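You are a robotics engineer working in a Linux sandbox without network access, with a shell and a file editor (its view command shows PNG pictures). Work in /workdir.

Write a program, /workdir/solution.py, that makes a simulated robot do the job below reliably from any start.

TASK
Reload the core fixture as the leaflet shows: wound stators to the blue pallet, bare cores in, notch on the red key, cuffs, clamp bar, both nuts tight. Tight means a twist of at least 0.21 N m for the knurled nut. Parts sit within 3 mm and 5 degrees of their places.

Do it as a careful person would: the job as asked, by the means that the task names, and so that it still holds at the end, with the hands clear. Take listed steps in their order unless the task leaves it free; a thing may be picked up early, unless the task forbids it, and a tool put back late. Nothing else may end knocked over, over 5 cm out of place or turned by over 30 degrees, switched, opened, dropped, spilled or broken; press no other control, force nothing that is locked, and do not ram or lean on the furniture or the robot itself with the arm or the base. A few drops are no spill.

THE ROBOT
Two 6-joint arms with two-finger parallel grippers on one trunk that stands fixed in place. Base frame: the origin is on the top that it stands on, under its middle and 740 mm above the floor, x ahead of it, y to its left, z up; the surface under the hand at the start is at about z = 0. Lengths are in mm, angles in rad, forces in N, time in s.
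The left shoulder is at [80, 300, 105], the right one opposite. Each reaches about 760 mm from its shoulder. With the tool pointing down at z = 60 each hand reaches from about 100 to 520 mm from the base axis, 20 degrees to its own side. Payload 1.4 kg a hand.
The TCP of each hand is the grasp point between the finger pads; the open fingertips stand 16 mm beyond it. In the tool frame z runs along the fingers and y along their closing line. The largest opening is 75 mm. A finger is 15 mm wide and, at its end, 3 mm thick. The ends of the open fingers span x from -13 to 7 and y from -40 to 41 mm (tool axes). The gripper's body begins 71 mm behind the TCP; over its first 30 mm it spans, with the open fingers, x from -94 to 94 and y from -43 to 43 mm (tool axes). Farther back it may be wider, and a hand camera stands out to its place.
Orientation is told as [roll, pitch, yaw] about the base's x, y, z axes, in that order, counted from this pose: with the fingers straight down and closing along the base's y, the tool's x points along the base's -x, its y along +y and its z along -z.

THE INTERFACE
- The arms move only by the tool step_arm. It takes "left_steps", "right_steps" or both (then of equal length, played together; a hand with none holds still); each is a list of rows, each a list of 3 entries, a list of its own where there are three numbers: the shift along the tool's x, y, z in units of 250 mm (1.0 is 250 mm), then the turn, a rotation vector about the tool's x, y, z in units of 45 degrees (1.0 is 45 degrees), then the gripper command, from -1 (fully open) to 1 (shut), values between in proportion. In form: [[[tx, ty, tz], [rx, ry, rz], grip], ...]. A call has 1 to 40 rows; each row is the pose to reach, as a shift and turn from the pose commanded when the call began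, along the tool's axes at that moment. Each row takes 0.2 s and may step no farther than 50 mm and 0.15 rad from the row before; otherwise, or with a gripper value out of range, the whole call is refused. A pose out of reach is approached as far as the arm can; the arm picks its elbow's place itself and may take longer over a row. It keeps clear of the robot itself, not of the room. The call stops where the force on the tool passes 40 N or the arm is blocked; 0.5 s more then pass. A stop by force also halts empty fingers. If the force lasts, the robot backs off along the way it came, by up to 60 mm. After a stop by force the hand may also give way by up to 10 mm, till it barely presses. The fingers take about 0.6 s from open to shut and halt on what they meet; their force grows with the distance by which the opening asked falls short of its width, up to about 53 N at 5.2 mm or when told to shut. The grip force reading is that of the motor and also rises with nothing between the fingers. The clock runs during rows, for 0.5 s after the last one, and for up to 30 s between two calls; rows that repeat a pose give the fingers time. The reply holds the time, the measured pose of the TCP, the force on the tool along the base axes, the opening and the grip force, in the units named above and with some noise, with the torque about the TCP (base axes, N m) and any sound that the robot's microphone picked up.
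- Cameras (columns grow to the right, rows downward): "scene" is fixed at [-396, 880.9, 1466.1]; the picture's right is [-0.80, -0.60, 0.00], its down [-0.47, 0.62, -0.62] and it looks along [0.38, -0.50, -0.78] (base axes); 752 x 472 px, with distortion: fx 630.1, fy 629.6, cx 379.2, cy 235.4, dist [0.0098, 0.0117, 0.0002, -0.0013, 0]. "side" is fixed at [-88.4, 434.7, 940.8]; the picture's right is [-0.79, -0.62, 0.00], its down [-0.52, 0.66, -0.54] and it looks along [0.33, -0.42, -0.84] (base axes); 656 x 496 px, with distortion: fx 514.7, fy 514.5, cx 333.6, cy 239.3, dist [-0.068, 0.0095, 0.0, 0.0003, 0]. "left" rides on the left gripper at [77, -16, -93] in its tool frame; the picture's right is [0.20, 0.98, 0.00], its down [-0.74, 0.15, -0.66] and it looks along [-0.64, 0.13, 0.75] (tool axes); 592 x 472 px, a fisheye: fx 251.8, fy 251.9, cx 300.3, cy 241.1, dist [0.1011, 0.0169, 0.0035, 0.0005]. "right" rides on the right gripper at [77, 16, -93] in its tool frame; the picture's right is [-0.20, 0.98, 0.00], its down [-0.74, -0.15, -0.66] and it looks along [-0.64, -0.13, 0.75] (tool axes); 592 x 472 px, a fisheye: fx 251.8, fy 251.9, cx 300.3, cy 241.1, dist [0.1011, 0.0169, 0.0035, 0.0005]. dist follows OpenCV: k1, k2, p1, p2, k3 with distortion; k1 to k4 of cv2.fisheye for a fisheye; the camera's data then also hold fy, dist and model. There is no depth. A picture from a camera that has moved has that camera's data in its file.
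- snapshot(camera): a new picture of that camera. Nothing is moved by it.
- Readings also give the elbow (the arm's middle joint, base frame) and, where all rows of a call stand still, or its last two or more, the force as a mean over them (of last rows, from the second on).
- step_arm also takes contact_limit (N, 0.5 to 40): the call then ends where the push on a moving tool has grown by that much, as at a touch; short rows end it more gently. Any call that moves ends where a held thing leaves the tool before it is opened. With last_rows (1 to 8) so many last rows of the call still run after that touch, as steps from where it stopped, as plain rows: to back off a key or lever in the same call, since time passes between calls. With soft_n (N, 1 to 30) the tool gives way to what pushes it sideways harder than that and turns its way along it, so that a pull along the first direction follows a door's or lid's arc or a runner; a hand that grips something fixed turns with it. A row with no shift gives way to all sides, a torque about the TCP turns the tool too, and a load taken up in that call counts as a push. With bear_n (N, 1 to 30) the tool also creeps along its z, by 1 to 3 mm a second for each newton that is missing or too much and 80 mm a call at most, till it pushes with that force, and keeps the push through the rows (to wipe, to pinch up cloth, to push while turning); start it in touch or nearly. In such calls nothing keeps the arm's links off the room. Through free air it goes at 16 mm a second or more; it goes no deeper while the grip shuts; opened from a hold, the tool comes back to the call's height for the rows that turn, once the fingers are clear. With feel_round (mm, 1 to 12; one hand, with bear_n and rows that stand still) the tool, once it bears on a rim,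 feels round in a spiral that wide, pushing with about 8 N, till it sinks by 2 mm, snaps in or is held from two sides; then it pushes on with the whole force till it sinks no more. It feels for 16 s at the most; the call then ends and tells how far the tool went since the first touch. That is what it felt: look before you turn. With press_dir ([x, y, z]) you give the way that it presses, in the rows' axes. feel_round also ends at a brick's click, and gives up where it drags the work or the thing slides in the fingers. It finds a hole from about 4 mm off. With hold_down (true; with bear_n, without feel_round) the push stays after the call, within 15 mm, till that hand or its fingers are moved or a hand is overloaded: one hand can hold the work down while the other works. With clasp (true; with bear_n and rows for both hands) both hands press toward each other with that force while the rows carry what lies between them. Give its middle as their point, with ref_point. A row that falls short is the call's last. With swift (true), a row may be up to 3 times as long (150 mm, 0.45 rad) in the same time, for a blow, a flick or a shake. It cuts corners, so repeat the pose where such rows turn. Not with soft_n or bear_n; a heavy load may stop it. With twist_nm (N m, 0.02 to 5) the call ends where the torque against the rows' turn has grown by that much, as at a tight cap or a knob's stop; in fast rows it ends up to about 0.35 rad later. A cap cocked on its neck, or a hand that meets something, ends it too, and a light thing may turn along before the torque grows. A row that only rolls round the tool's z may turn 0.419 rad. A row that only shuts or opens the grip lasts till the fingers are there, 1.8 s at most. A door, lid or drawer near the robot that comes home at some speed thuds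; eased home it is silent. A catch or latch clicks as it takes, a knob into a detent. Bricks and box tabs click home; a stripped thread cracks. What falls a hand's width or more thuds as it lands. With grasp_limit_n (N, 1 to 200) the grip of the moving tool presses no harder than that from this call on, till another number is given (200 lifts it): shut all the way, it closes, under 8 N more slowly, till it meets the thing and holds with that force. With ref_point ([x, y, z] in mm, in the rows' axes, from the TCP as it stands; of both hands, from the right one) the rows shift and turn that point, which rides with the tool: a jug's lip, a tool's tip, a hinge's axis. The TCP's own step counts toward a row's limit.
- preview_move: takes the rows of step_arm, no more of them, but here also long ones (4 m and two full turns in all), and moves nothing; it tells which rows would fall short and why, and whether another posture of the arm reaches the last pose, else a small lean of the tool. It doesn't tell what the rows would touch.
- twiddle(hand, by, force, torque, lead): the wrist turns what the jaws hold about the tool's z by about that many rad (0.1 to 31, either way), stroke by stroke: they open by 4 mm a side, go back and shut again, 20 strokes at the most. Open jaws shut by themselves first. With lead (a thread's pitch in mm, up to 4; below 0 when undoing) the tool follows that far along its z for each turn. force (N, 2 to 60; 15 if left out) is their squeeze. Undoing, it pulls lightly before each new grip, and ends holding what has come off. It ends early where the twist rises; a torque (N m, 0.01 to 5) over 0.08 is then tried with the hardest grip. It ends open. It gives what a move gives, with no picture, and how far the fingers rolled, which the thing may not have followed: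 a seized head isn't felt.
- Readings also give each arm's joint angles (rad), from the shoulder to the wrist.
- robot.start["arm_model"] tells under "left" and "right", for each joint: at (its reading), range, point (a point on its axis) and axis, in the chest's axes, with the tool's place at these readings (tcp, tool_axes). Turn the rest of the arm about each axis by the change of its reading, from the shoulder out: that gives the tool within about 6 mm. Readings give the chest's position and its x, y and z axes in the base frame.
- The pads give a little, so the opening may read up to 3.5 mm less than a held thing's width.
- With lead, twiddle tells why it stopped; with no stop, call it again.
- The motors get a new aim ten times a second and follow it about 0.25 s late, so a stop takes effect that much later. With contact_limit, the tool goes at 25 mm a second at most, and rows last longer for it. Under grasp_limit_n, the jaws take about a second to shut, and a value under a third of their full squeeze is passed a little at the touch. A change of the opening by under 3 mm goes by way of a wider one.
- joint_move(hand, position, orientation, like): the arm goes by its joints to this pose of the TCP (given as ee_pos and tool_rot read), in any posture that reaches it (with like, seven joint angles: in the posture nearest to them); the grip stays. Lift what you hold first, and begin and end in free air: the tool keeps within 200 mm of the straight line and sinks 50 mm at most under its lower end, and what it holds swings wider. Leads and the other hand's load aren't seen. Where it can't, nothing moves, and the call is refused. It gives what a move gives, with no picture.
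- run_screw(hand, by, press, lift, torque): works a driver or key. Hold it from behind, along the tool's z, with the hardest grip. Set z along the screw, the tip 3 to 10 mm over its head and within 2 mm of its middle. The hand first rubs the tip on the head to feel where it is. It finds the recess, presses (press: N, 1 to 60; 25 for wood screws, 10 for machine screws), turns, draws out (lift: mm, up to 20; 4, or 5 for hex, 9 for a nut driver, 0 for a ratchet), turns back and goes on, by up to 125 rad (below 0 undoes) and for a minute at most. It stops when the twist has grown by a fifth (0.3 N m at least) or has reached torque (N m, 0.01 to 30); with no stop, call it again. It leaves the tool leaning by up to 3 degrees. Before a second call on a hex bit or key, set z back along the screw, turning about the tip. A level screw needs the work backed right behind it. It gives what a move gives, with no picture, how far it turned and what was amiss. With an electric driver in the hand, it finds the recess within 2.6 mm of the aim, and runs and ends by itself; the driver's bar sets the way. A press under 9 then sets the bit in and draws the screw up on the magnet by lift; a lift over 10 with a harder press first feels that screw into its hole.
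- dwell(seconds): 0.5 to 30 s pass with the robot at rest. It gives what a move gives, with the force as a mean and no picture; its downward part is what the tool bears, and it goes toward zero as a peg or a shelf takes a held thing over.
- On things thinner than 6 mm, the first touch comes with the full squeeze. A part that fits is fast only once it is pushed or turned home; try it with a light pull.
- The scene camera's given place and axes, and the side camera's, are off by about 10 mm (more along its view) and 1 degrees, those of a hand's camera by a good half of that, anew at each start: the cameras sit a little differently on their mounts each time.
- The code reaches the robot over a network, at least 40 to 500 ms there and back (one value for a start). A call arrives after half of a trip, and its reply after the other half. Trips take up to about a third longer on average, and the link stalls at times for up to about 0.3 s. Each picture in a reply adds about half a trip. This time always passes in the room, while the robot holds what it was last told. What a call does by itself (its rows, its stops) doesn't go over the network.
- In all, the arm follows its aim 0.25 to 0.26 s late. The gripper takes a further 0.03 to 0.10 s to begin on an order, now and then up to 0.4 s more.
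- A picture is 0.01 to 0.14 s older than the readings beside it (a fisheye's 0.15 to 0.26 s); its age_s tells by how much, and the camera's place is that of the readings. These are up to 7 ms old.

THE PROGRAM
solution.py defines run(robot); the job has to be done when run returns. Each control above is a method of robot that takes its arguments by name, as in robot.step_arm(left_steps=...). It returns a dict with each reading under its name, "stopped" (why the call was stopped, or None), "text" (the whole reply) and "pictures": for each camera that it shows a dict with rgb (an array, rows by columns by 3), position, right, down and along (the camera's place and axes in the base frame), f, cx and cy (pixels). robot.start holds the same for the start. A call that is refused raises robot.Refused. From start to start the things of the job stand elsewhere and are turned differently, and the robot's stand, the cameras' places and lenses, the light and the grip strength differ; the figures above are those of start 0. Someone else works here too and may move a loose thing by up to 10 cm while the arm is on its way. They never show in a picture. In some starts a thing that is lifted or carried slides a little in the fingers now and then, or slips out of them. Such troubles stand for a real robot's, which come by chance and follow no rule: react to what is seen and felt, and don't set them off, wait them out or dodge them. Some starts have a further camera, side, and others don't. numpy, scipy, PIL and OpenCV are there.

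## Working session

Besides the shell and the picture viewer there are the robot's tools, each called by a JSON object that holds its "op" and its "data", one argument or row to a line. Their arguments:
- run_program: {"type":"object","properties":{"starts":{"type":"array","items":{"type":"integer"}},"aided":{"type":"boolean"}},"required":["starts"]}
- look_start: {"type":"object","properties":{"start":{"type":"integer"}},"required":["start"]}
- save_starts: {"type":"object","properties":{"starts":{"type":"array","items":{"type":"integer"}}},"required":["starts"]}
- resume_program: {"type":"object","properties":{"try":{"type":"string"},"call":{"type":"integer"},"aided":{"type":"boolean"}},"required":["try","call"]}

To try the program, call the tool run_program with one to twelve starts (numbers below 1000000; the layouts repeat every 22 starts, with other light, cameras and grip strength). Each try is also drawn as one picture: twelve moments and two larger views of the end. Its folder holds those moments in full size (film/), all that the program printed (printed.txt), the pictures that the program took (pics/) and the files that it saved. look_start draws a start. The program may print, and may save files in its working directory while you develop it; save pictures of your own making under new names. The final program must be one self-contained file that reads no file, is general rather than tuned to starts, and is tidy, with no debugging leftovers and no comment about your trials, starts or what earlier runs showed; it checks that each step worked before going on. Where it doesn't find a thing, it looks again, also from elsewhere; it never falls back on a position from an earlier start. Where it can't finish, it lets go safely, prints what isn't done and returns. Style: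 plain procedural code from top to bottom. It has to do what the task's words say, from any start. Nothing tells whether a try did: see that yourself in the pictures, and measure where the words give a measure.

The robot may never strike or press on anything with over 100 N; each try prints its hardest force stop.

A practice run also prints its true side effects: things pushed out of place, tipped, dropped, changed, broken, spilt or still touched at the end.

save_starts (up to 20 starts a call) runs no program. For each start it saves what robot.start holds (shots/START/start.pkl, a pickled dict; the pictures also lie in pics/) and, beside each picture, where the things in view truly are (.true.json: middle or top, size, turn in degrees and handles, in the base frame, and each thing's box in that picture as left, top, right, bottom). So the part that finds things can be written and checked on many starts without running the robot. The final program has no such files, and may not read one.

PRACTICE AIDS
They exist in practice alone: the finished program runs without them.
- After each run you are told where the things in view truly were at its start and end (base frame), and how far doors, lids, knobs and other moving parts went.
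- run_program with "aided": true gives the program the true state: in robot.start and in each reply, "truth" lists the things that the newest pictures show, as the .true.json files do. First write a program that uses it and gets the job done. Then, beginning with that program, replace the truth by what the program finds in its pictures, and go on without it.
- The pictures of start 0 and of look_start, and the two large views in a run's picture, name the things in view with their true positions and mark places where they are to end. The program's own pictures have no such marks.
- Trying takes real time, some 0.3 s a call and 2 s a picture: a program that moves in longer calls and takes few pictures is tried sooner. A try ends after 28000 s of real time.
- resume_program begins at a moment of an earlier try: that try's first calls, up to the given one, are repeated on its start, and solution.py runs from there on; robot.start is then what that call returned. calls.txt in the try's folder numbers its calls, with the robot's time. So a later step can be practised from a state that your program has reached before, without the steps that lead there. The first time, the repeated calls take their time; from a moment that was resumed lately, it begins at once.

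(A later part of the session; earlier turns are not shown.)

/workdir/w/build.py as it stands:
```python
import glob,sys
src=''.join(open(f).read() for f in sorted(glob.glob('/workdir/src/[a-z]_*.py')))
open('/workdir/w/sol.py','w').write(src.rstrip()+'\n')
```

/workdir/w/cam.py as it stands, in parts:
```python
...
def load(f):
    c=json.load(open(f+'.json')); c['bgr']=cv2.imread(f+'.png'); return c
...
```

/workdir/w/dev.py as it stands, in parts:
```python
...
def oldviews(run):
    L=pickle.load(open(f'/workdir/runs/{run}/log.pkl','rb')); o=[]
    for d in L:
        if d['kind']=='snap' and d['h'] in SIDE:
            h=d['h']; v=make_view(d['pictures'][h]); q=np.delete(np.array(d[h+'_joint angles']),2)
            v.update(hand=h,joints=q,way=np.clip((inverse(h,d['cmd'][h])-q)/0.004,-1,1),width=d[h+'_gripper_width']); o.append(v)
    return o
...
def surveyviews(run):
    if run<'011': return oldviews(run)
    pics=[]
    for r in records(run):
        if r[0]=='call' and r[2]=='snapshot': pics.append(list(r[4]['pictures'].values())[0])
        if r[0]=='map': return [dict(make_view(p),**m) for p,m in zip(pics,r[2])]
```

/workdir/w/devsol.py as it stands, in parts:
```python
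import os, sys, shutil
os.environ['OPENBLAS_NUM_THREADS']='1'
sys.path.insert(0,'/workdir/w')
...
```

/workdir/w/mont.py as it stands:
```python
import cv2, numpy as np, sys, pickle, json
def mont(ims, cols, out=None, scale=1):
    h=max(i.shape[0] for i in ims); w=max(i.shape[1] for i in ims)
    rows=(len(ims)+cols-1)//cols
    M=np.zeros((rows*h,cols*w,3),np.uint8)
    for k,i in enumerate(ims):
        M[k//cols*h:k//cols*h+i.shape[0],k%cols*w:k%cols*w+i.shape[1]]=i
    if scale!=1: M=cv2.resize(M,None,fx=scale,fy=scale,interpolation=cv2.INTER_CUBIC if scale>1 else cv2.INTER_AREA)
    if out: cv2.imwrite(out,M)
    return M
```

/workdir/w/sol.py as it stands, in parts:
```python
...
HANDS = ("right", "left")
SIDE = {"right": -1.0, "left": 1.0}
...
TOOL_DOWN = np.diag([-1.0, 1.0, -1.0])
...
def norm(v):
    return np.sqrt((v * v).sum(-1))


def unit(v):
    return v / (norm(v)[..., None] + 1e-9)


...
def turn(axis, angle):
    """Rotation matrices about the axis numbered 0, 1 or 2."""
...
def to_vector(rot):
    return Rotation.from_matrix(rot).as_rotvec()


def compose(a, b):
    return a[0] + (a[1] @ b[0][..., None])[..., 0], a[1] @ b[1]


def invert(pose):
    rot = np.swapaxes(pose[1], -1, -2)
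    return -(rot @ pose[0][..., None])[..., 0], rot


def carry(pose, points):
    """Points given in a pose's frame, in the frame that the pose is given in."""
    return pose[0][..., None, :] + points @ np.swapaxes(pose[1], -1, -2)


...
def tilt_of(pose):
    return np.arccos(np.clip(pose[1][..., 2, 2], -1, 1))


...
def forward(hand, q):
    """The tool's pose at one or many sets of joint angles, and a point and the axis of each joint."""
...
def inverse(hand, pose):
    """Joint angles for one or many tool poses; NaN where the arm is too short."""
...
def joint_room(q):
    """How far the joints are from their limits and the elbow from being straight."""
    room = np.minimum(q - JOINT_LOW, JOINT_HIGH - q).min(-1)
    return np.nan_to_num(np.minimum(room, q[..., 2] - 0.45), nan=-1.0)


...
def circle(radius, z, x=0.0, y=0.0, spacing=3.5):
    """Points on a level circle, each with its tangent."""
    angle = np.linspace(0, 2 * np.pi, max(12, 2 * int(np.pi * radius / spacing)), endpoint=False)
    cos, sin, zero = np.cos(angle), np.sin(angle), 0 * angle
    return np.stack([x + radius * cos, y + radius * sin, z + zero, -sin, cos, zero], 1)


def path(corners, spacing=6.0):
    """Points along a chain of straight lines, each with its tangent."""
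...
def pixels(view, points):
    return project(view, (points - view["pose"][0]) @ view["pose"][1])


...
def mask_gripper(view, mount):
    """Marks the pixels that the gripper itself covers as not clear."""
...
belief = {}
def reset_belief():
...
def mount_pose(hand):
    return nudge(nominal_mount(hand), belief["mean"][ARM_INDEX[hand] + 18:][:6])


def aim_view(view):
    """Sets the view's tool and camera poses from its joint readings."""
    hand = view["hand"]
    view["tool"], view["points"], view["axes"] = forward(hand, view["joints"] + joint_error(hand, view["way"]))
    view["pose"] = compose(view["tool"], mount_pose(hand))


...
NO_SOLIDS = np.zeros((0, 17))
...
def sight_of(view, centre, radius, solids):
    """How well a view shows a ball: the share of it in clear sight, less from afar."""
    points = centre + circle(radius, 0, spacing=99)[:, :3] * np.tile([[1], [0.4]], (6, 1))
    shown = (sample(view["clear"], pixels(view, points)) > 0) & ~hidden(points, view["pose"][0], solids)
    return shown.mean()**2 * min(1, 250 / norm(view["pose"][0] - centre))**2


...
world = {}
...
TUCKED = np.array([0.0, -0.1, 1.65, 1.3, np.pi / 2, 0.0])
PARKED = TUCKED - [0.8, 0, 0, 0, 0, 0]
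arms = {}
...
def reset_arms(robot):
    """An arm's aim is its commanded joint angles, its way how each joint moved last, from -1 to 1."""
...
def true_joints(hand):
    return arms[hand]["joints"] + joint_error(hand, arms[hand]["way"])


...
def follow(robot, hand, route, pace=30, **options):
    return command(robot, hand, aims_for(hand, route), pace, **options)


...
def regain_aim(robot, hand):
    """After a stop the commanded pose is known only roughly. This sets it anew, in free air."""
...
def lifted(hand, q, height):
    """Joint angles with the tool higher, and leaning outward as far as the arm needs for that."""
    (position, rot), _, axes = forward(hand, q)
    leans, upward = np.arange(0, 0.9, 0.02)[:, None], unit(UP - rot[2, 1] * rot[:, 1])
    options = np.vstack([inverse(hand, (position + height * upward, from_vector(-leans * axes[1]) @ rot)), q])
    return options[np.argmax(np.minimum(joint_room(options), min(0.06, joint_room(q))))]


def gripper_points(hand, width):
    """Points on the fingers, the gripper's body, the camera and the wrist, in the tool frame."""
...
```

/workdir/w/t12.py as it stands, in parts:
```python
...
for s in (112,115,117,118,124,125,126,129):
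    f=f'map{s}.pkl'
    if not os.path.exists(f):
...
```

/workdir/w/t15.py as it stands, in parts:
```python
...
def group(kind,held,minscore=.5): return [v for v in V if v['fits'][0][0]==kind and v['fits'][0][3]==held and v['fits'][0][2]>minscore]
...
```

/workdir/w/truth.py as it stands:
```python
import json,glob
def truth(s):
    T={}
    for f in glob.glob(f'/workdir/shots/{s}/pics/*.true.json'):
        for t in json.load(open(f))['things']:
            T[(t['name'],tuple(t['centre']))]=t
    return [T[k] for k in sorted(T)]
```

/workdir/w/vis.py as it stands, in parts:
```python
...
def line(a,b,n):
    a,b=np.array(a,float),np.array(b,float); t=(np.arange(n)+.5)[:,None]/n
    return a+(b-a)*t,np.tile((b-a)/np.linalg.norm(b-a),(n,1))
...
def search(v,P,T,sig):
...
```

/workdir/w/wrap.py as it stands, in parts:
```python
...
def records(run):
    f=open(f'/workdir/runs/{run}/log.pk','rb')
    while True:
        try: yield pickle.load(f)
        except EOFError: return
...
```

View /workdir/w/a.png

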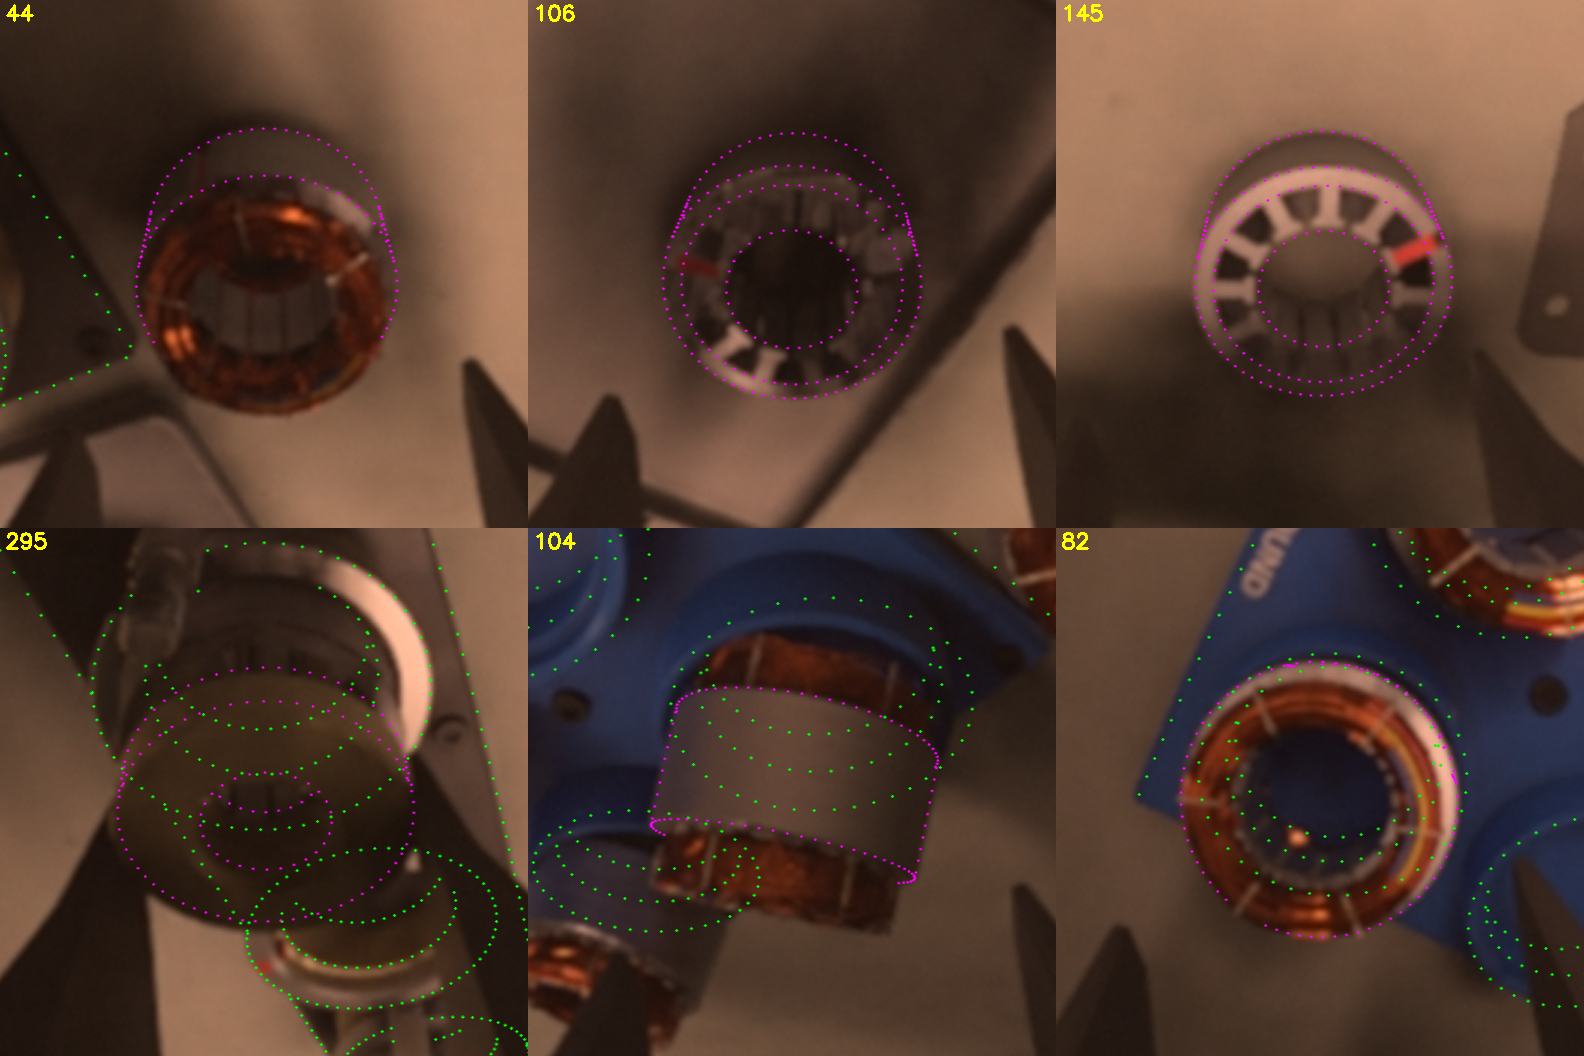

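```bash
cd /workdir/w; cat > t16.py <<'E'
from dev import *
import re
for r in records(sys.argv[1]):
    if r[0]=='call' and r[1] in map(int,sys.argv[2:]):
        print(r[1],r[2],{k:(len(v) if isinstance(v,list) else v) for k,v in r[3].items()},r[4]['stopped'],[l for l in r[4]['text'].split('\n') if not re.match(r'(left|right)_|chest|clock',l)], [ (k,r[4][k]) for k in r[4] if 'right_' in k and ('pos' in k or 'joint' in k or 'elbow' in k or 'rot' in k)])
E
python t16.py 012_start21 144 146 147 148; python t16.py 012_start0 288 289
```

```text
144 step_arm {'right_steps': 17} None ["right hand out of reach, approached as far as the arm can: row 16 (row 16: the arm would meet the robot's body; short by 7.0 mm and 0.052 rad)", "right joints allow a turn about the tool's z of: [0.873, -0.349]"] [('right_ee_pos', [70.1, 147.9, 79.8]), ('right_tool_rot', [0.016, -0.043, 0.298]), ('right_joint angles', [1.47, 0.78, 0.0, 0.915, 1.417, 1.604, 1.171]), ('right_elbow', [81.9, -96.5, 291.7])]
146 step_arm {'right_steps': 2} None ["right hand out of reach, approached as far as the arm can: row 1 (row 1: the arm would meet the robot's body; short by 23.0 mm and 0.07 rad)", "right joints allow a turn about the tool's z of: [0.873, -0.349]"] [('right_ee_pos', [70.1, 148.2, 79.8]), ('right_tool_rot', [0.015, -0.044, 0.294]), ('right_joint angles', [1.47, 0.78, 0.0, 0.913, 1.417, 1.606, 1.176]), ('right_elbow', [81.9, -96.5, 291.7])]
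147 step_arm {'right_steps': 9} None ["right hand out of reach, approached as far as the arm can: row 1 (row 1: the arm would meet the robot's body; short by 9.0 mm and 0.017 rad)", "right joints allow a turn about the tool's z of: [0.873, -0.349]"] [('right_ee_pos', [70.1, 148.3, 79.8]), ('right_tool_rot', [0.015, -0.044, 0.294]), ('right_joint angles', [1.47, 0.78, 0.0, 0.913, 1.417, 1.606, 1.176]), ('right_elbow', [81.9, -96.5, 291.7])]
148 step_arm {'right_steps': 7} None ["right joints allow a turn about the tool's z of: [0.698, -0.349]"] [('right_ee_pos', [68.0, 150.0, 120.4]), ('right_tool_rot', [0.1, -0.075, 0.278]), ('right_joint angles', [1.475, 0.7, 0.0, 0.892, 1.431, 1.604, 1.192]), ('right_elbow', [77.2, -110.3, 309.0])]
288 step_arm {'right_steps': 9} None ["right hand out of reach, approached as far as the arm can: row 1 (row 1: the arm would meet the robot's body; short by 8.0 mm and 0.07 rad)", "right joints allow a turn about the tool's z of: [1.571, 0.0]"] [('right_ee_pos', [190.2, -289.2, 78.4]), ('right_tool_rot', [-0.03, 0.024, 2.159]), ('right_joint angles', [0.449, -0.672, 0.0, 2.459, 1.319, 1.592, -1.71]), ('right_elbow', [-68.6, -361.2, 309.2])]
289 step_arm {'right_steps': 8} None ["right joints allow a turn about the tool's z of: [4.538, -0.175]"] [('right_ee_pos', [186.5, -290.1, 127.8]), ('right_tool_rot', [-0.15, 0.042, 2.166]), ('right_joint angles', [0.459, -0.785, 0.0, 2.309, 1.464, 1.592, -1.712]), ('right_elbow', [-87.8, -375.4, 294.7])]
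```

```bash
cd /workdir; cat > solution.py <<'E'
import os, sys, pickle, time, re
os.environ['OPENBLAS_NUM_THREADS']='1'
sys.path.insert(0,'/workdir/w')
from sol import *
def run(robot):
    reset_belief(); reset_arms(robot); out=[]; rng=np.random.default_rng(int(os.getcwd().split('start')[-1])); h=HANDS[int(os.getcwd()[-1])%2]
    for hand in HANDS:
        follow(robot,hand,[lifted(hand,true_joints(hand),70)]); regain_aim(robot,hand); follow(robot,hand,[PARKED])
    follow(robot,h,[TUCKED]); t0=time.time()
    try:
      while time.time()-t0<200:
        p=np.array([rng.uniform(-20,330),rng.uniform(-560,260)*-SIDE[h],rng.uniform(5,130)])
        if rng.random()<.3: p[:2]=np.array([60,300*SIDE[h]])+rng.uniform(70,230)*turn(2,rng.uniform(-2,2))[:2,0]
        R=turn(2,rng.uniform(-np.pi,np.pi))@turn(1,rng.normal()*.35)@TOOL_DOWN; q=inverse(h,(p,R))
        if joint_room(q)<.05: continue
        if carry((p,R),gripper_points(h,70))[:,2].min()<0: continue
        mid=TUCKED.copy(); mid[0]=min(q[0],1.0); mid[5]=q[5]
        Q=np.vstack([np.linspace(TUCKED,mid,4)[1:],np.linspace(mid,lifted(h,q,60),5)[1:],q])
        s,r=compose(invert(forward(h,arms[h]['aim'])[0]),forward(h,Q)[0])
        rep=robot.preview_move(**{h+'_steps':[[a.tolist(),b.tolist(),-0.87] for a,b in zip(s/250,to_vector(r)/(np.pi/4))]})
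        out.append((h,Q,rep['text']))
    except Exception as e: print(repr(e))
    pickle.dump(out,open('prev.pkl','wb')); print(len(out))
E
```

```text
(no output)
```

{"op": "run_program", "data": {
  "starts": [0,1,22]
}}

```text
start 0: the program ran to its end; ended at 92 s after 479 calls; force stops 0; side effects: none; picture: runs/013_start0/film.png
truly, at the start (base frame, mm): small wound stator middle [166.0, -111.0, 25.0], turned 169.0 degrees; small bare core middle [286.0, 208.0, 17.0], turned -22.0 degrees; nylon cuff middle [326.0, 52.0, 9.0], turned -103.0 degrees; small wound stator middle [342.0, -258.0, 29.0], turned 70.0 degrees; small bare core middle [95.0, 128.0, 13.0], turned -107.0 degrees; nylon cuff middle [334.0, -27.0, 9.0], turned 13.0 degrees; small wound stator middle [466.0, -348.0, 25.0], turned 11.0 degrees; small bare core middle [474.0, 251.0, 13.0], turned -158.0 degrees; nylon cuff middle [345.0, -202.0, 9.0], turned 145.0 degrees; small wound stator middle [350.0, -143.0, 25.0], turned -112.0 degrees; small bare core middle [189.0, 341.0, 13.0], turned 109.0 degrees; nylon cuff middle [151.0, -11.0, 9.0], turned -58.0 degrees; clamp bar middle [431.0, -88.0, 16.0], turned -88.0 degrees; knurled nut middle [189.0, -289.0, 9.0], turned 167.0 degrees; knurled nut middle [512.0, -359.0, 9.0], turned 128.0 degrees; mandrel nut middle [390.0, 445.0, 12.0], turned -90.0 degrees
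truly, at the end (base frame, mm): small wound stator middle [166.0, -111.0, 25.0], turned 169.0 degrees; small bare core middle [286.0, 208.0, 17.0], turned -22.0 degrees; nylon cuff middle [326.0, 52.0, 9.0], turned -103.0 degrees; small wound stator middle [342.0, -258.0, 29.0], turned 70.0 degrees; small bare core middle [95.0, 128.0, 13.0], turned -107.0 degrees; nylon cuff middle [334.0, -27.0, 9.0], turned 13.0 degrees; small wound stator middle [466.0, -348.0, 25.0], turned 11.0 degrees; small bare core middle [474.0, 251.0, 13.0], turned -158.0 degrees; nylon cuff middle [345.0, -202.0, 9.0], turned 145.0 degrees; small wound stator middle [350.0, -143.0, 25.0], turned -112.0 degrees; small bare core middle [189.0, 341.0, 13.0], turned 109.0 degrees; nylon cuff middle [151.0, -11.0, 9.0], turned -58.0 degrees; clamp bar middle [431.0, -88.0, 16.0], turned -88.0 degrees; knurled nut middle [189.0, -289.0, 9.0], turned 167.0 degrees; knurled nut middle [512.0, -359.0, 9.0], turned 128.0 degrees; blue pole middle [239.0, 473.0, 25.0], turned 180.0 degrees
472

start 1: the program ran to its end; ended at 133 s after 379 calls; force stops 0; side effects: none; picture: runs/013_start1/film.png
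truly, at the start (base frame, mm): small wound stator middle [161.0, 182.0, 29.0], turned 17.0 degrees; small bare core middle [258.0, 179.0, 17.0], turned -74.0 degrees; nylon cuff middle [154.0, -17.0, 9.0], turned 104.0 degrees; small wound stator middle [319.0, -127.0, 25.0], turned -121.0 degrees; small bare core middle [336.0, 50.0, 13.0], turned 98.0 degrees; nylon cuff middle [333.0, -33.0, 9.0], turned -99.0 degrees; small wound stator middle [381.0, -368.0, 29.0], turned -105.0 degrees; small bare core middle [473.0, 235.0, 13.0], turned -161.0 degrees; nylon cuff middle [482.0, 147.0, 9.0], turned -37.0 degrees; small wound stator middle [308.0, -31.0, 41.0], turned 6.0 degrees; small bare core middle [283.0, 264.0, 17.0], turned 22.0 degrees; nylon cuff middle [375.0, -292.0, 9.0], turned -106.0 degrees; clamp bar middle [430.0, -80.0, 16.0], turned -90.0 degrees; knurled nut middle [297.0, -267.0, 9.0], turned -12.0 degrees; knurled nut middle [359.0, -206.0, 9.0], turned 128.0 degrees; mandrel nut middle [390.0, 445.0, 12.0], turned -90.0 degrees
truly, at the end (base frame, mm): small wound stator middle [161.0, 182.0, 29.0], turned 17.0 degrees; small bare core middle [258.0, 179.0, 17.0], turned -74.0 degrees; nylon cuff middle [154.0, -17.0, 9.0], turned 104.0 degrees; small wound stator middle [319.0, -127.0, 25.0], turned -121.0 degrees; small bare core middle [336.0, 50.0, 13.0], turned 98.0 degrees; nylon cuff middle [333.0, -33.0, 9.0], turned -99.0 degrees; small wound stator middle [381.0, -368.0, 29.0], turned -105.0 degrees; small bare core middle [473.0, 235.0, 13.0], turned -161.0 degrees; nylon cuff middle [482.0, 147.0, 9.0], turned -37.0 degrees; small wound stator middle [308.0, -31.0, 41.0], turned 6.0 degrees; small bare core middle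 [283.0, 264.0, 17.0], turned 22.0 degrees; nylon cuff middle [375.0, -292.0, 9.0], turned -106.0 degrees; clamp bar middle [430.0, -80.0, 16.0], turned -90.0 degrees; knurled nut middle [297.0, -267.0, 9.0], turned -12.0 degrees; knurled nut middle [359.0, -206.0, 9.0], turned 128.0 degrees; grey core tray middle [221.0, 229.0, 7.0], turned -99.0 degrees
372

start 22: the program ran to its end; ended at 132 s after 391 calls; force stops 0; side effects: none; picture: runs/013_start22/film.png
truly, at the start (base frame, mm): small wound stator middle [166.0, -111.0, 25.0], turned 169.0 degrees; small bare core middle [286.0, 208.0, 17.0], turned -22.0 degrees; nylon cuff middle [326.0, 52.0, 9.0], turned -103.0 degrees; small wound stator middle [342.0, -258.0, 29.0], turned 70.0 degrees; small bare core middle [95.0, 128.0, 13.0], turned -107.0 degrees; nylon cuff middle [334.0, -27.0, 9.0], turned 13.0 degrees; small wound stator middle [466.0, -348.0, 25.0], turned 11.0 degrees; small bare core middle [474.0, 251.0, 13.0], turned -158.0 degrees; nylon cuff middle [345.0, -202.0, 9.0], turned 145.0 degrees; small wound stator middle [350.0, -143.0, 25.0], turned -112.0 degrees; small bare core middle [189.0, 341.0, 13.0], turned 109.0 degrees; nylon cuff middle [151.0, -11.0, 9.0], turned -58.0 degrees; clamp bar middle [431.0, -88.0, 16.0], turned -88.0 degrees; knurled nut middle [189.0, -289.0, 9.0], turned 167.0 degrees; knurled nut middle [512.0, -359.0, 9.0], turned 128.0 degrees; mandrel nut middle [390.0, 445.0, 12.0], turned -90.0 degrees
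truly, at the end (base frame, mm): small wound stator middle [166.0, -111.0, 25.0], turned 169.0 degrees; small bare core middle [286.0, 208.0, 17.0], turned -22.0 degrees; nylon cuff middle [326.0, 52.0, 9.0], turned -103.0 degrees; small wound stator middle [342.0, -258.0, 29.0], turned 70.0 degrees; small bare core middle [95.0, 128.0, 13.0], turned -107.0 degrees; nylon cuff middle [334.0, -27.0, 9.0], turned 13.0 degrees; small wound stator middle [466.0, -348.0, 25.0], turned 11.0 degrees; small bare core middle [474.0, 251.0, 13.0], turned -158.0 degrees; nylon cuff middle [345.0, -202.0, 9.0], turned 145.0 degrees; small wound stator middle [350.0, -143.0, 25.0], turned -112.0 degrees; small bare core middle [189.0, 341.0, 13.0], turned 109.0 degrees; nylon cuff middle [151.0, -11.0, 9.0], turned -58.0 degrees; clamp bar middle [431.0, -88.0, 16.0], turned -88.0 degrees; knurled nut middle [189.0, -289.0, 9.0], turned 167.0 degrees; knurled nut middle [512.0, -359.0, 9.0], turned 128.0 degrees; blue pole middle [239.0, 473.0, 25.0], turned 180.0 degrees
384
```

```bash
cd /workdir/w; cat > t17.py <<'E'
from dev import *
import re,collections
D=[x for s in (0,1,22) for x in pickle.load(open(f'../runs/013_start{s}/prev.pkl','rb'))]
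c=collections.Counter(re.sub(r'[-\d.]+','N',t)[:330] for h,Q,t in D)
for k,n in c.most_common(9): print(n,k)
print([t for h,Q,t in D if 'body' in t][3])
E
python t17.py
```

```text
821 every row is in reach
83 right hand would fall short: row N (row N: the arm would meet the robot's body; short by N mm and N rad; no clear posture reaches the last pose from here; it does with the tool turned by [N, N, N] rad about the base axes)
65 right hand would fall short: row N, N (row N: the arm would meet the robot's body; short by N mm and N rad; no clear posture reaches the last pose from here)
32 left hand would fall short: row N (row N: the arm would meet the robot's body; short by N mm and N rad; no clear posture reaches the last pose from here; it does with the tool turned by [N, N, N] rad about the base axes)
30 left hand would fall short: row N, N (row N: the arm would meet the robot's body; short by N mm and N rad; no clear posture reaches the last pose from here)
25 right hand would fall short: row N (row N: the arm would meet the robot's body; short by N mm and N rad; no clear posture reaches the last pose from here)
24 right hand would fall short: row N, N, N (row N: the arm would meet the robot's body; short by N mm and N rad; no clear posture reaches the last pose from here)
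20 right hand would fall short: row N, N (row N: the arm would meet the robot's body; short by N mm and N rad; no clear posture reaches the last pose from here; it does with the tool turned by [N, N, N] rad about the base axes)
14 left hand would fall short: row N (row N: the arm would meet the robot's body; short by N mm and N rad; no clear posture reaches the last pose from here)
right hand would fall short: row 7, 8 (row 7: the arm would meet the robot's body; short by 25.0 mm and 0.157 rad; no clear posture reaches the last pose from here; it does with the tool turned by [0.244, -0.035, 0.087] rad about the base axes)
```

```bash
cd /workdir/w; cat > t17.py <<'E'
from dev import *
import re
D=[x for s in (0,1,22) for x in pickle.load(open(f'../runs/013_start{s}/prev.pkl','rb'))]
Q=[];Y=[]
for h,q,t in D:
    m=re.search(r'short: row ([\d, ]+) \(',t); bad=[int(x) for x in m.group(1).split(',')] if m else []
    if m and 'body' not in t: continue
    for k in (4,5,6,7,8):
        if k in bad and k>min(bad) and k<8: continue
        Q.append(q[k-1]); Y.append(k in bad)
Q=np.array(Q);Y=np.array(Y); print(len(Y),Y.sum())
tool,pts,ax=forward('right',Q); G=carry(tool,gripper_points('right',70))
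def segd(P,a,b):
    t=np.clip(((P-a[:,None])*(b-a)[:,None]).sum(-1)/((b-a)**2).sum(-1)[:,None],0,1); return norm(P-a[:,None]-t[...,None]*(b-a)[:,None])
fore=np.linspace(pts[:,2],pts[:,3],12).swapaxes(0,1); up=np.linspace(pts[:,1],pts[:,2],12).swapaxes(0,1)
F=dict(fore=norm(fore[...,:2]).min(1),pole=norm(G[...,:2]).min(1),foot=norm(G[...,:2]-[60,-300]).min(1),upper=segd(G,pts[:,1],pts[:,2]).min(1),other=norm(G[...,:2]-[60,300]).min(1),forearm=segd(G[:,:116],pts[:,2],pts[:,3]).min(1))
pickle.dump((Q,Y,F),open('selfc.pkl','wb'))
def plot(a,b,m,lim=(250,250)):
    im=np.zeros((500,500,3),np.uint8)
    for g in range(0,250,50): cv2.line(im,(g*2,0),(g*2,500),(60,60,60)); cv2.line(im,(0,g*2),(500,g*2),(60,60,60))
    for x,y,l in zip(F[a][m],F[b][m],Y[m]): cv2.circle(im,(int(min(x,248)*2),int(min(y,248)*2)),2,(0,0,255) if l else (0,200,0),-1)
    cv2.putText(im,a+' right, '+b+' down',(100,15),0,.5,(255,255,255)); return im
mont([plot('fore','pole',(F['foot']>150)&(F['other']>130)),plot('foot','upper',(F['fore']>130)&(F['pole']>130)&(F['other']>130)),plot('forearm','other',(F['fore']>130)&(F['pole']>130)&(F['foot']>150))],3,'a.png')
E
python t17.py
```

```text
5693 497
```

View /workdir/w/a.png

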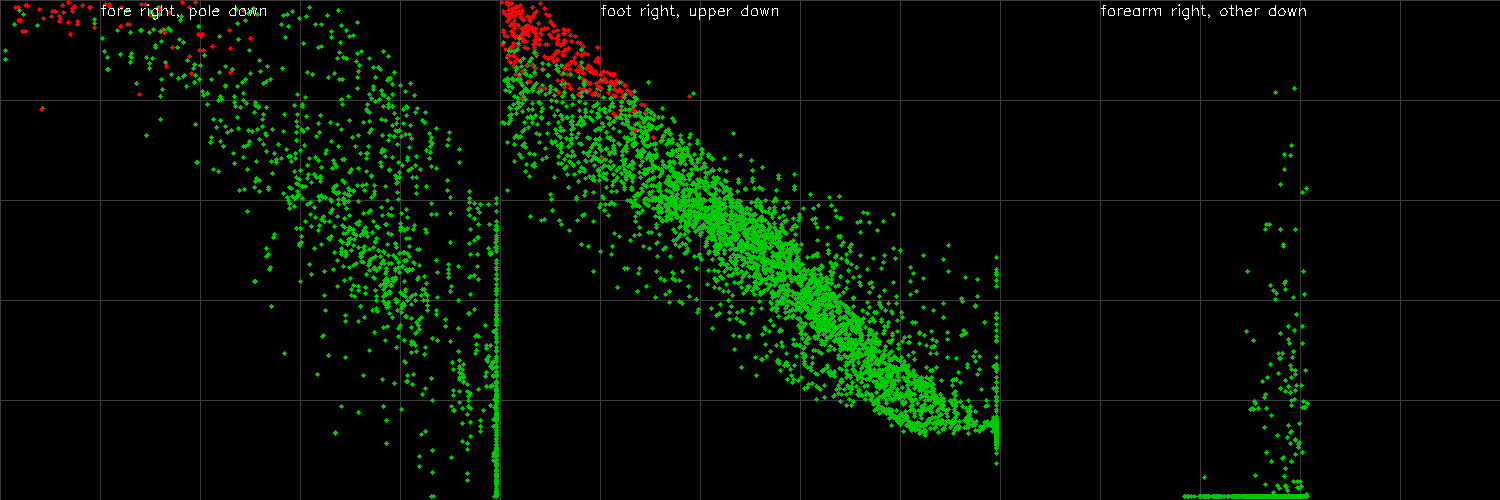

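```bash
cd /workdir/w; cat >> t17.py <<'E'
Q2=np.array([[1.47,0.78,0.915,1.417,1.604,1.171],[0.449,-0.672,2.459,1.319,1.592,-1.71]])
for r in records('012_start21'):
    if r[0]=='cmd' and r[1] in(144,146,147): Q2=np.vstack([Q2,r[4][-1]])
    if r[0]=='call' and r[1]==144: print(r[4]['left_joint angles'])
for r in records('012_start0'):
    if r[0]=='cmd' and r[1] in(288,): Q2=np.vstack([Q2,r[4][-1]])
tool,pts,ax=forward('right',Q2); G=carry(tool,gripper_points('right',70)); fore=np.linspace(pts[:,2],pts[:,3],12).swapaxes(0,1)
print(Q2)
for k,v in dict(fore=norm(fore[...,:2]).min(1),pole=norm(G[...,:2]).min(1),foot=norm(G[...,:2]-[60,-300]).min(1),upper=segd(G,pts[:,1],pts[:,2]).min(1),other=norm(G[...,:2]-[60,300]).min(1)).items(): print(k,v)
m=(norm(forward('right',Q)[0][0][:,:2]-[70,148])<50); print(np.c_[Q[m],forward('right',Q[m])[0][0],Y[m],F['pole'][m],F['other'][m]][:40].round(1))
E
python t17.py
```

```text
5693 497
[-0.808, -0.119, 0.0, 1.669, 1.29, 1.564, 0.007]
[[ 1.5  0.8  0.9  1.4  1.6  1.2]
 [ 0.4 -0.7  2.5  1.3  1.6 -1.7]
 [ 1.5  0.8  0.9  1.4  1.6  1.2]
 [ 1.5  0.8  0.9  1.4  1.6  1.2]
 [ 1.5  0.8  1.1  1.2  1.6  1.2]
 [ 0.5 -0.6  2.7  1.1  1.6 -2. ]]
fore [ 90.  296.4  86.6  88.6  88.4 296. ]
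pole [114.6 250.  117.7 122.7 118.1 238.2]
foot [387.8  54.2 395.9 402.7 397.6  41.5]
upper [210.8  40.9 211.6 211.2 211.5  36.4]
other [ 90.5 499.2  82.8  75.9  80.5 494.8]
[[  1.4   0.7   1.    1.5   1.5   0.4  80.2  99.6  88.4   0.   26.4 103.8]
 [  1.4   0.9   1.    1.4   1.5   0.4  80.2  99.6  28.4   0.   38.4  94.9]
 [  1.6   0.2   1.9   0.4   1.6   0.   69.1 128.3  92.7   0.   28.3 138.5]
 [  1.6   0.2   2.1   0.1   1.6   0.   69.1 128.3  32.7   0.   28.3 138.5]
 [  1.3   0.6   1.2   1.4   1.5   1.7 105.  123.2 116.6   0.  105.7 109.8]
 [  1.3   0.6   1.4   1.2   1.5   1.7 105.  123.2  56.6   0.  105.7 109.8]
 [  1.4   0.5   1.1   1.5   1.5   1.6  80.  121.1 155.7   0.   88.4 128.6]
 [  1.4   0.6   1.2   1.3   1.5   1.6  80.  121.1  95.7   0.   91.7 124.6]
 [  1.2   0.3   1.6   1.    1.1   2.   90.  126.  133.9   0.   95.7 121.3]
 [  1.2   0.4   1.8   0.8   1.1   2.   90.  126.   73.9   0.   95.7 121.3]
 [  1.4   0.5   1.    1.4   1.7   1.1 104.6 123.2 163.4   0.   66.4 129.7]
 [  1.6   0.7   0.8   1.5   1.8   1.1  51.4 162.4 132.5   0.  104.4  66.3]
 [  1.6   0.8   0.9   1.3   1.8   1.1  51.4 162.4  72.5   0.  117.2  60.9]
 [  1.4   0.4   1.1   1.4   1.5   1.5  99.7 110.4 160.4   0.   94.9 143.4]
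 [  1.5   0.6   1.    1.5   1.5   1.5  52.  141.5 131.4   0.   89.8 104. ]
 [  1.5   0.7   1.1   1.3   1.5   1.5  52.  141.5  71.4   0.   93.5  99.7]
 [  1.8   0.9   0.8   1.5   1.9  -1.3  36.4 166.4  86.6   0.  105.1  83.5]
 [  1.8   1.    0.9   1.4   1.9  -1.3  36.4 166.4  26.6   1.  108.5  79.9]
 [  1.7   0.9   0.8   1.4   1.7  -1.2  64.9 177.6  79.7   0.  123.3  65.3]
 [  1.7   1.1   0.7   1.5   1.7  -1.2  64.9 177.6  19.7   1.  128.4  59.7]
 [  1.5   0.3   1.5   0.9   1.3  -0.5  72.9 113.2 132.3   0.   66.5 125. ]
 [  1.5   0.1   1.8   0.5   1.4  -0.2  47.8 115.7 137.4   0.   42.  143.2]
 [  1.5   0.1   2.    0.3   1.4  -0.2  47.8 115.7  77.4   0.   42.  143.2]
 [  1.5   0.7   0.8   1.5   1.1  -1.1  42.4 158.1 149.6   0.  102.   77.1]
 [  1.5   0.6   1.1   1.2   1.1  -1.1  42.4 158.1  89.6   0.  102.   77.1]
 [  1.5   0.6   1.1   1.3   1.1  -1.3  79.3 137.8 111.2   0.   98.5  92.2]
 [  1.5   0.6   1.3   1.1   1.1  -1.3  79.3 137.8  51.2   0.   98.5  92.2]
 [  1.2   0.7   0.9   1.4   1.    1.7  92.3 174.2 170.1   0.  139.5  84.8]
 [  1.2   0.7   1.1   1.3   1.    1.7  92.3 174.2 110.1   0.  142.2  77. ]
 [  1.7   0.5   1.    1.5   1.5  -1.2  49.6 118.4 174.1   0.   58.4 128. ]
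 [  1.7   0.6   1.    1.5   1.5  -1.2  49.6 118.4 114.1   0.   68.5 119. ]
 [  1.4   0.4   1.1   1.4   1.4   1.5  73.6 114.4 177.9   0.   81.9 137.7]
 [  1.6   0.2   1.4   0.9   1.5  -0.   64.2 141.7 188.3   0.   32.7 118.6]
 [  1.6   0.2   1.6   0.6   1.5  -0.   64.2 141.7 128.3   0.   32.7 118.6]]
```

```bash
cd /workdir/w; cat > t18.py <<'E'
from dev import *
from scipy.optimize import minimize
Q,Y,F=pickle.load(open('selfc.pkl','rb')); m=(F['foot']<130); Q=Q[m];Y=Y[m]
tool,pts,ax=forward('right',Q); P=gripper_points('right',70); G=carry(tool,P)
def segd(P,a,b):
    t=np.clip(((P-a[:,None])*(b-a)[:,None]).sum(-1)/((b-a)**2).sum(-1)[:,None],0,1); return norm(P-a[:,None]-t[...,None]*(b-a)[:,None])
groups=dict(fing=slice(0,-48),body=slice(-48,-33),cam=slice(-33,-18),wrist=slice(-18,None))
T=dict(base=segd(G,pts[:,0]*[1,1,0],pts[:,0]-[0,0,40]),sh=segd(G,pts[:,1]-25*ax[:,1],pts[:,1]+25*ax[:,1]),up=segd(G,pts[:,1]+.2*(pts[:,2]-pts[:,1]),pts[:,2]))
names=[(g,t) for g in groups for t in T]; X=np.array([T[t][:,groups[g]].min(1) for g,t in names]).T
def loss(r):
    z=-(X-r).min(1)/3; return (np.logaddexp(0,np.where(Y,-z,z))*np.where(Y,2,1)).clip(0,8).sum()
r=minimize(loss,np.full(12,38.),method='Powell').x; gap=(X-r).min(1)
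print(dict(zip(names,r.round())));
for a,b in zip([-99,-10,-5,0,5,10,15,20,30],[-10,-5,0,5,10,15,20,30,999]): k=(gap>=a)&(gap<b); print(a,b,k.sum(),Y[k].sum())
for t in T: print(t,np.bincount((X-r).argmin(1)[Y],minlength=12))
d=F['upper'][m]
for a in range(20,85,5): k=(d>=a)&(d<a+5); print(a,k.sum(),Y[k].sum(),end=' | ')
E
python t18.py
```

```text
{('fing', 'base'): np.float64(81.0), ('fing', 'sh'): np.float64(45.0), ('fing', 'up'): np.float64(32.0), ('body', 'base'): np.float64(38.0), ('body', 'sh'): np.float64(38.0), ('body', 'up'): np.float64(38.0), ('cam', 'base'): np.float64(69.0), ('cam', 'sh'): np.float64(9.0), ('cam', 'up'): np.float64(27.0), ('wrist', 'base'): np.float64(38.0), ('wrist', 'sh'): np.float64(38.0), ('wrist', 'up'): np.float64(38.0)}
-99 -10 302 302
-10 -5 50 33
-5 0 50 22
0 5 52 11
5 10 63 10
10 15 75 2
15 20 83 4
20 30 141 4
30 999 1750 17
base [214  80   0   0   0   0  39   0  72   0   0   0]
sh [214  80   0   0   0   0  39   0  72   0   0   0]
up [214  80   0   0   0   0  39   0  72   0   0   0]
20 47 43 | 25 42 30 | 30 57 38 | 35 55 31 | 40 82 40 | 45 70 23 | 50 69 8 | 55 92 9 | 60 94 8 | 65 81 2 | 70 110 4 | 75 120 6 | 80 112 0 | 
```

```bash
cd /workdir/w; cat >> t18.py <<'E'
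print(); G=G.astype(np.float32)
def gapf(p):
    d=np.abs(G-np.array([p[0],-300,0],np.float32))-np.array(p[1:4],np.float32); b=(norm(np.maximum(d,0))+np.minimum(d.max(-1),0)).min(1)
    return np.min([b-p[4],T['sh'].min(1)-p[5],T['up'].min(1)-p[6]],0)
def loss(p):
    z=-gapf(p)/3; return (np.logaddexp(0,np.where(Y,-z,z))*np.where(Y,2,1)).clip(0,8).sum()
r=minimize(loss,[60,40,100,70,15,40,30],method='Nelder-Mead',options=dict(maxfev=500,initial_simplex=np.array([60,40,100,70,15,40,30])+np.vstack([np.zeros(7),np.eye(7)*12]))).x; gap=gapf(r); print(r)
for a,b in zip([-99,-10,-5,0,5,10,15,20,30],[-10,-5,0,5,10,15,20,30,999]): k=(gap>=a)&(gap<b); print(a,b,k.sum(),Y[k].sum())
k=Y&(gap>10); print(np.c_[tool[0][k],Q[k]])
E
python t18.py | tail -32
```

```text
up [214  80   0   0   0   0  39   0  72   0   0   0]
20 47 43 | 25 42 30 | 30 57 38 | 35 55 31 | 40 82 40 | 45 70 23 | 50 69 8 | 55 92 9 | 60 94 8 | 65 81 2 | 70 110 4 | 75 120 6 | 80 112 0 | 
[ 52.2  55.7 123.7  64.1  -9.2  44.8  24.3]
-99 -10 296 285
-10 -5 64 55
-5 0 45 25
0 5 74 16
5 10 64 4
10 15 80 2
15 20 82 1
20 30 148 0
30 999 1713 17
[[  47.8  -89.3  152.4    1.7   -0.1    1.8    1.4    1.6   -0.2]
 [   8.2 -115.1   84.1    1.9    0.1    2.     1.3    1.6   -0.2]
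 [  19.8 -126.7  108.6    1.8    0.1    1.9    1.5    1.6   -0.1]
 [  43.  -106.2   45.5    1.8    0.     2.1    1.1    1.6   -0.4]
 [   6.1  -99.8  151.     1.8   -0.     1.8    1.5    1.6   -0. ]
 [   6.1  -99.8   91.     1.8   -0.     2.     1.2    1.6   -0. ]
 [  92.9 -112.1   55.7    1.5    0.2    2.     1.3    1.6   -0.1]
 [  35.9  -79.4  146.     1.7   -0.1    1.8    1.3    1.6   -0.1]
 [  -9.2 -105.8   72.7    1.9   -0.1    2.1    1.1    1.6   -0.1]
 [  34.1  -89.1   33.3    1.6   -0.1    2.3    0.9    1.6    0.4]
 [  29.1 -158.6  103.1    1.8    0.     2.     1.5    1.6   -0.1]
 [  15.3 -195.6  105.8    2.    -0.1    2.1    1.5    1.6   -0. ]
 [ 166.7 -134.6   44.6    0.6   -0.9    2.8    0.5    0.9   -0.6]
 [  47.6 -135.2  127.7    1.8   -0.1    2.     1.4    1.7   -0.2]
 [ 194.6 -219.9   29.8    0.7   -0.5    2.6    1.1    1.5   -2. ]
 [  38.4  -95.3  140.5    1.6   -0.     1.8    1.4    1.6    0.1]
 [   0.4 -125.3   70.2    1.9    0.1    2.     1.3    1.5    0.1]
 [  21.2 -122.7   93.     1.8    0.1    2.     1.4    1.6   -0.1]
 [  46.9  -62.4   87.7    1.6   -0.     2.     1.1    1.6    0.3]
 [  42.6  -67.8   57.5    1.7   -0.1    2.2    0.9    1.5   -0.7]]
```

```bash
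cd /workdir/w; cat > t19.py <<'E'
from dev import *
for run in ['012_start0','012_start21']+[f'007_start{s}' for s in (112,115,117,118,124,125,126,129)]:
    V=surveyviews(run)
    for h in HANDS:
        L=[];G=[]
        for v in [v for v in V if v['hand']==h][1:5]:
            sm=cv2.GaussianBlur(v['rgb'].astype(np.float32),(0,0),.7); gx,gy=(cv2.Sobel(sm,cv2.CV_32F,*o,scale=1/8) for o in((1,0),(0,1))); g=np.sqrt((gx*gx+gy*gy).mean(2)); k=v['lit']>0; L.append(sm.mean(2)[k]); G.append(g[k])
        L=np.concatenate(L);G=np.concatenate(G)
        print(run[4:],h[0],'p70 %3d'%np.percentile(L,70),' '.join('%.2f'%np.percentile(G[(L>a)&(L<b)],30) if ((L>a)&(L<b)).sum()>300 else '  - ' for a,b in((10,30),(30,50),(50,80),(80,120),(120,170),(170,230))),'p99 %.0f'%np.percentile(G,99),end='   ')
    print()
E
python t19.py
```

```text
start0 r p70 164 0.54 0.53 0.71 0.68 1.02 0.53 p99 49   start0 l p70 152 0.73 0.50 0.59 1.00 0.73 0.40 p99 39   
start21 r p70 118 0.37 0.46 0.58 0.80 0.40 0.34 p99 27   start21 l p70 122 0.44 0.42 0.56 0.64 0.50 0.36 p99 31   
start112 r p70 110 0.38 0.49 0.56 0.66 0.48 0.37 p99 35   start112 l p70 127 0.41 0.50 0.61 0.78 0.47 0.34 p99 34   
start115 r p70 130 0.40 0.43 0.63 0.61 0.65 0.45 p99 36   start115 l p70 126 0.41 0.43 0.63 0.79 0.53 0.36 p99 39   
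start117 r p70 123 0.35 0.41 0.54 0.93 0.46 0.33 p99 32   start117 l p70 125 0.37 0.44 0.58 0.63 0.45 0.33 p99 26   
start118 r p70 123 0.36 0.48 0.56 0.55 0.50 0.46 p99 37   start118 l p70 119 0.45 0.45 0.74 0.60 0.54 0.33 p99 40   
start124 r p70 135 0.37 0.51 0.56 0.68 0.53 0.41 p99 34   start124 l p70 165 0.46 0.54 0.58 1.22 0.72 0.49 p99 40   
start125 r p70 124 0.38 0.42 0.54 0.72 0.52 0.42 p99 37   start125 l p70 118 0.40 0.44 0.74 0.54 0.48 0.37 p99 34   
start126 r p70 128 0.39 0.50 0.55 0.66 0.57 0.36 p99 42   start126 l p70 153 0.43 0.54 0.60 1.53 0.62 0.45 p99 40   
start129 r p70 159 0.69 0.48 0.64 0.76 0.72 0.67 p99 45   start129 l p70 116 0.48 0.44 0.71 0.57 0.49 0.32 p99 35   
```

```bash
cd /workdir/w; cat > t20.py <<'E'
from dev import *
import collections
R=collections.defaultdict(list)
for s in range(22):
    T=truth(s); fy=[t for t in T if t['name']=='mandrel nut']
    if not fy: print(s,set(t['name'] for t in T)); continue
    for t in T: R[t['name']].append(np.r_[t['centre'][0],t['centre'][1]-fy[0]['centre'][1]+525,t['centre'][1],np.hypot(t['centre'][0]-60,abs(t['centre'][1])-300)])
for k,v in R.items(): print(k,len(v),np.min(v,0),np.max(v,0))
E
python t20.py
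```

```text
3 {'small bare core', 'clamp bar', 'grey core tray', 'nylon cuff', 'knurled nut', 'small wound stator'}
5 {'small bare core', 'clamp bar', 'grey core tray', 'nylon cuff', 'knurled nut', 'small wound stator'}
6 {'small bare core', 'clamp bar', 'grey core tray', 'nylon cuff', 'knurled nut', 'small wound stator'}
8 {'small bare core', 'clamp bar', 'grey core tray', 'nylon cuff', 'knurled nut', 'small wound stator'}
9 {'small bare core', 'clamp bar', 'grey core tray', 'nylon cuff', 'knurled nut', 'small wound stator'}
11 {'small bare core', 'clamp bar', 'grey core tray', 'nylon cuff', 'knurled nut', 'small wound stator'}
12 {'small bare core', 'clamp bar', 'grey core tray', 'nylon cuff', 'knurled nut', 'small wound stator'}
13 {'small bare core', 'clamp bar', 'grey core tray', 'nylon cuff', 'knurled nut', 'small wound stator'}
15 {'small bare core', 'clamp bar', 'grey core tray', 'nylon cuff', 'knurled nut', 'small wound stator'}
16 {'small bare core', 'clamp bar', 'grey core tray', 'nylon cuff', 'knurled nut', 'small wound stator'}
17 {'small bare core', 'clamp bar', 'grey core tray', 'nylon cuff', 'knurled nut', 'small wound stator'}
19 {'small bare core', 'clamp bar', 'grey core tray', 'nylon cuff', 'knurled nut', 'small wound stator'}
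clamp bar 10 [ 426.   -29.  -209.   397.6] [456.   44.  -67.  450.9]
knurled nut 20 [ 124.  -369.  -502.   112.4] [512.  21. -59. 477.]
mandrel nut 10 [390.  525.  345.  333.1] [390.  525.  445.  360.5]
nylon cuff 40 [  83.  -361.  -441.   117.4] [573. 344. 185. 513.]
small bare core 40 [  68.   -43.  -123.   109.3] [526.  434.  354.  497.1]
small wound stator 40 [ 101.  -397.  -577.   138.2] [503.  383.  203.  473.5]
```

```bash
cd /workdir/w; cat > t21.py <<'E'
from dev import *
ims=[]
for s in (112,117,125):
    V=oldviews(f'007_start{s}'); b,w=pickle.load(open(f'map{s}.pkl','rb')); belief.update(b); world.update(w)
    for v in V: aim_view(v); mask_gripper(v,mount_pose(v['hand']))
    L=[p['pose'] for p in world['parts'] if p['kind']=='stator' and tilt_of(p['pose'])>1.2]+[(np.array([438,-587,28.]),turn(1,1.57))]*(s==117)
    for p in L:
        B=sorted(V,key=lambda v:-sight_of(v,p[0],28,NO_SOLIDS))[:6]
        for v in B:
            x,y=np.clip(pixels(v,p[0]),40,[552,432]).astype(int); im=cv2.resize(v['rgb'][y-40:y+40,x-40:x+40,::-1],None,fx=3.3,fy=3.3,interpolation=cv2.INTER_CUBIC); im=(255*(im/255.)**.75).astype(np.uint8)
            cv2.putText(im,'%.1f d%d'%(unit(v['pose'][0]-p[0])@p[1][:,2],norm(v['pose'][0]-p[0])),(3,15),0,.5,(0,255,255)); ims.append(im)
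mont(ims,6,'a.png')
E
python t21.py
```

```text
(no output)
```

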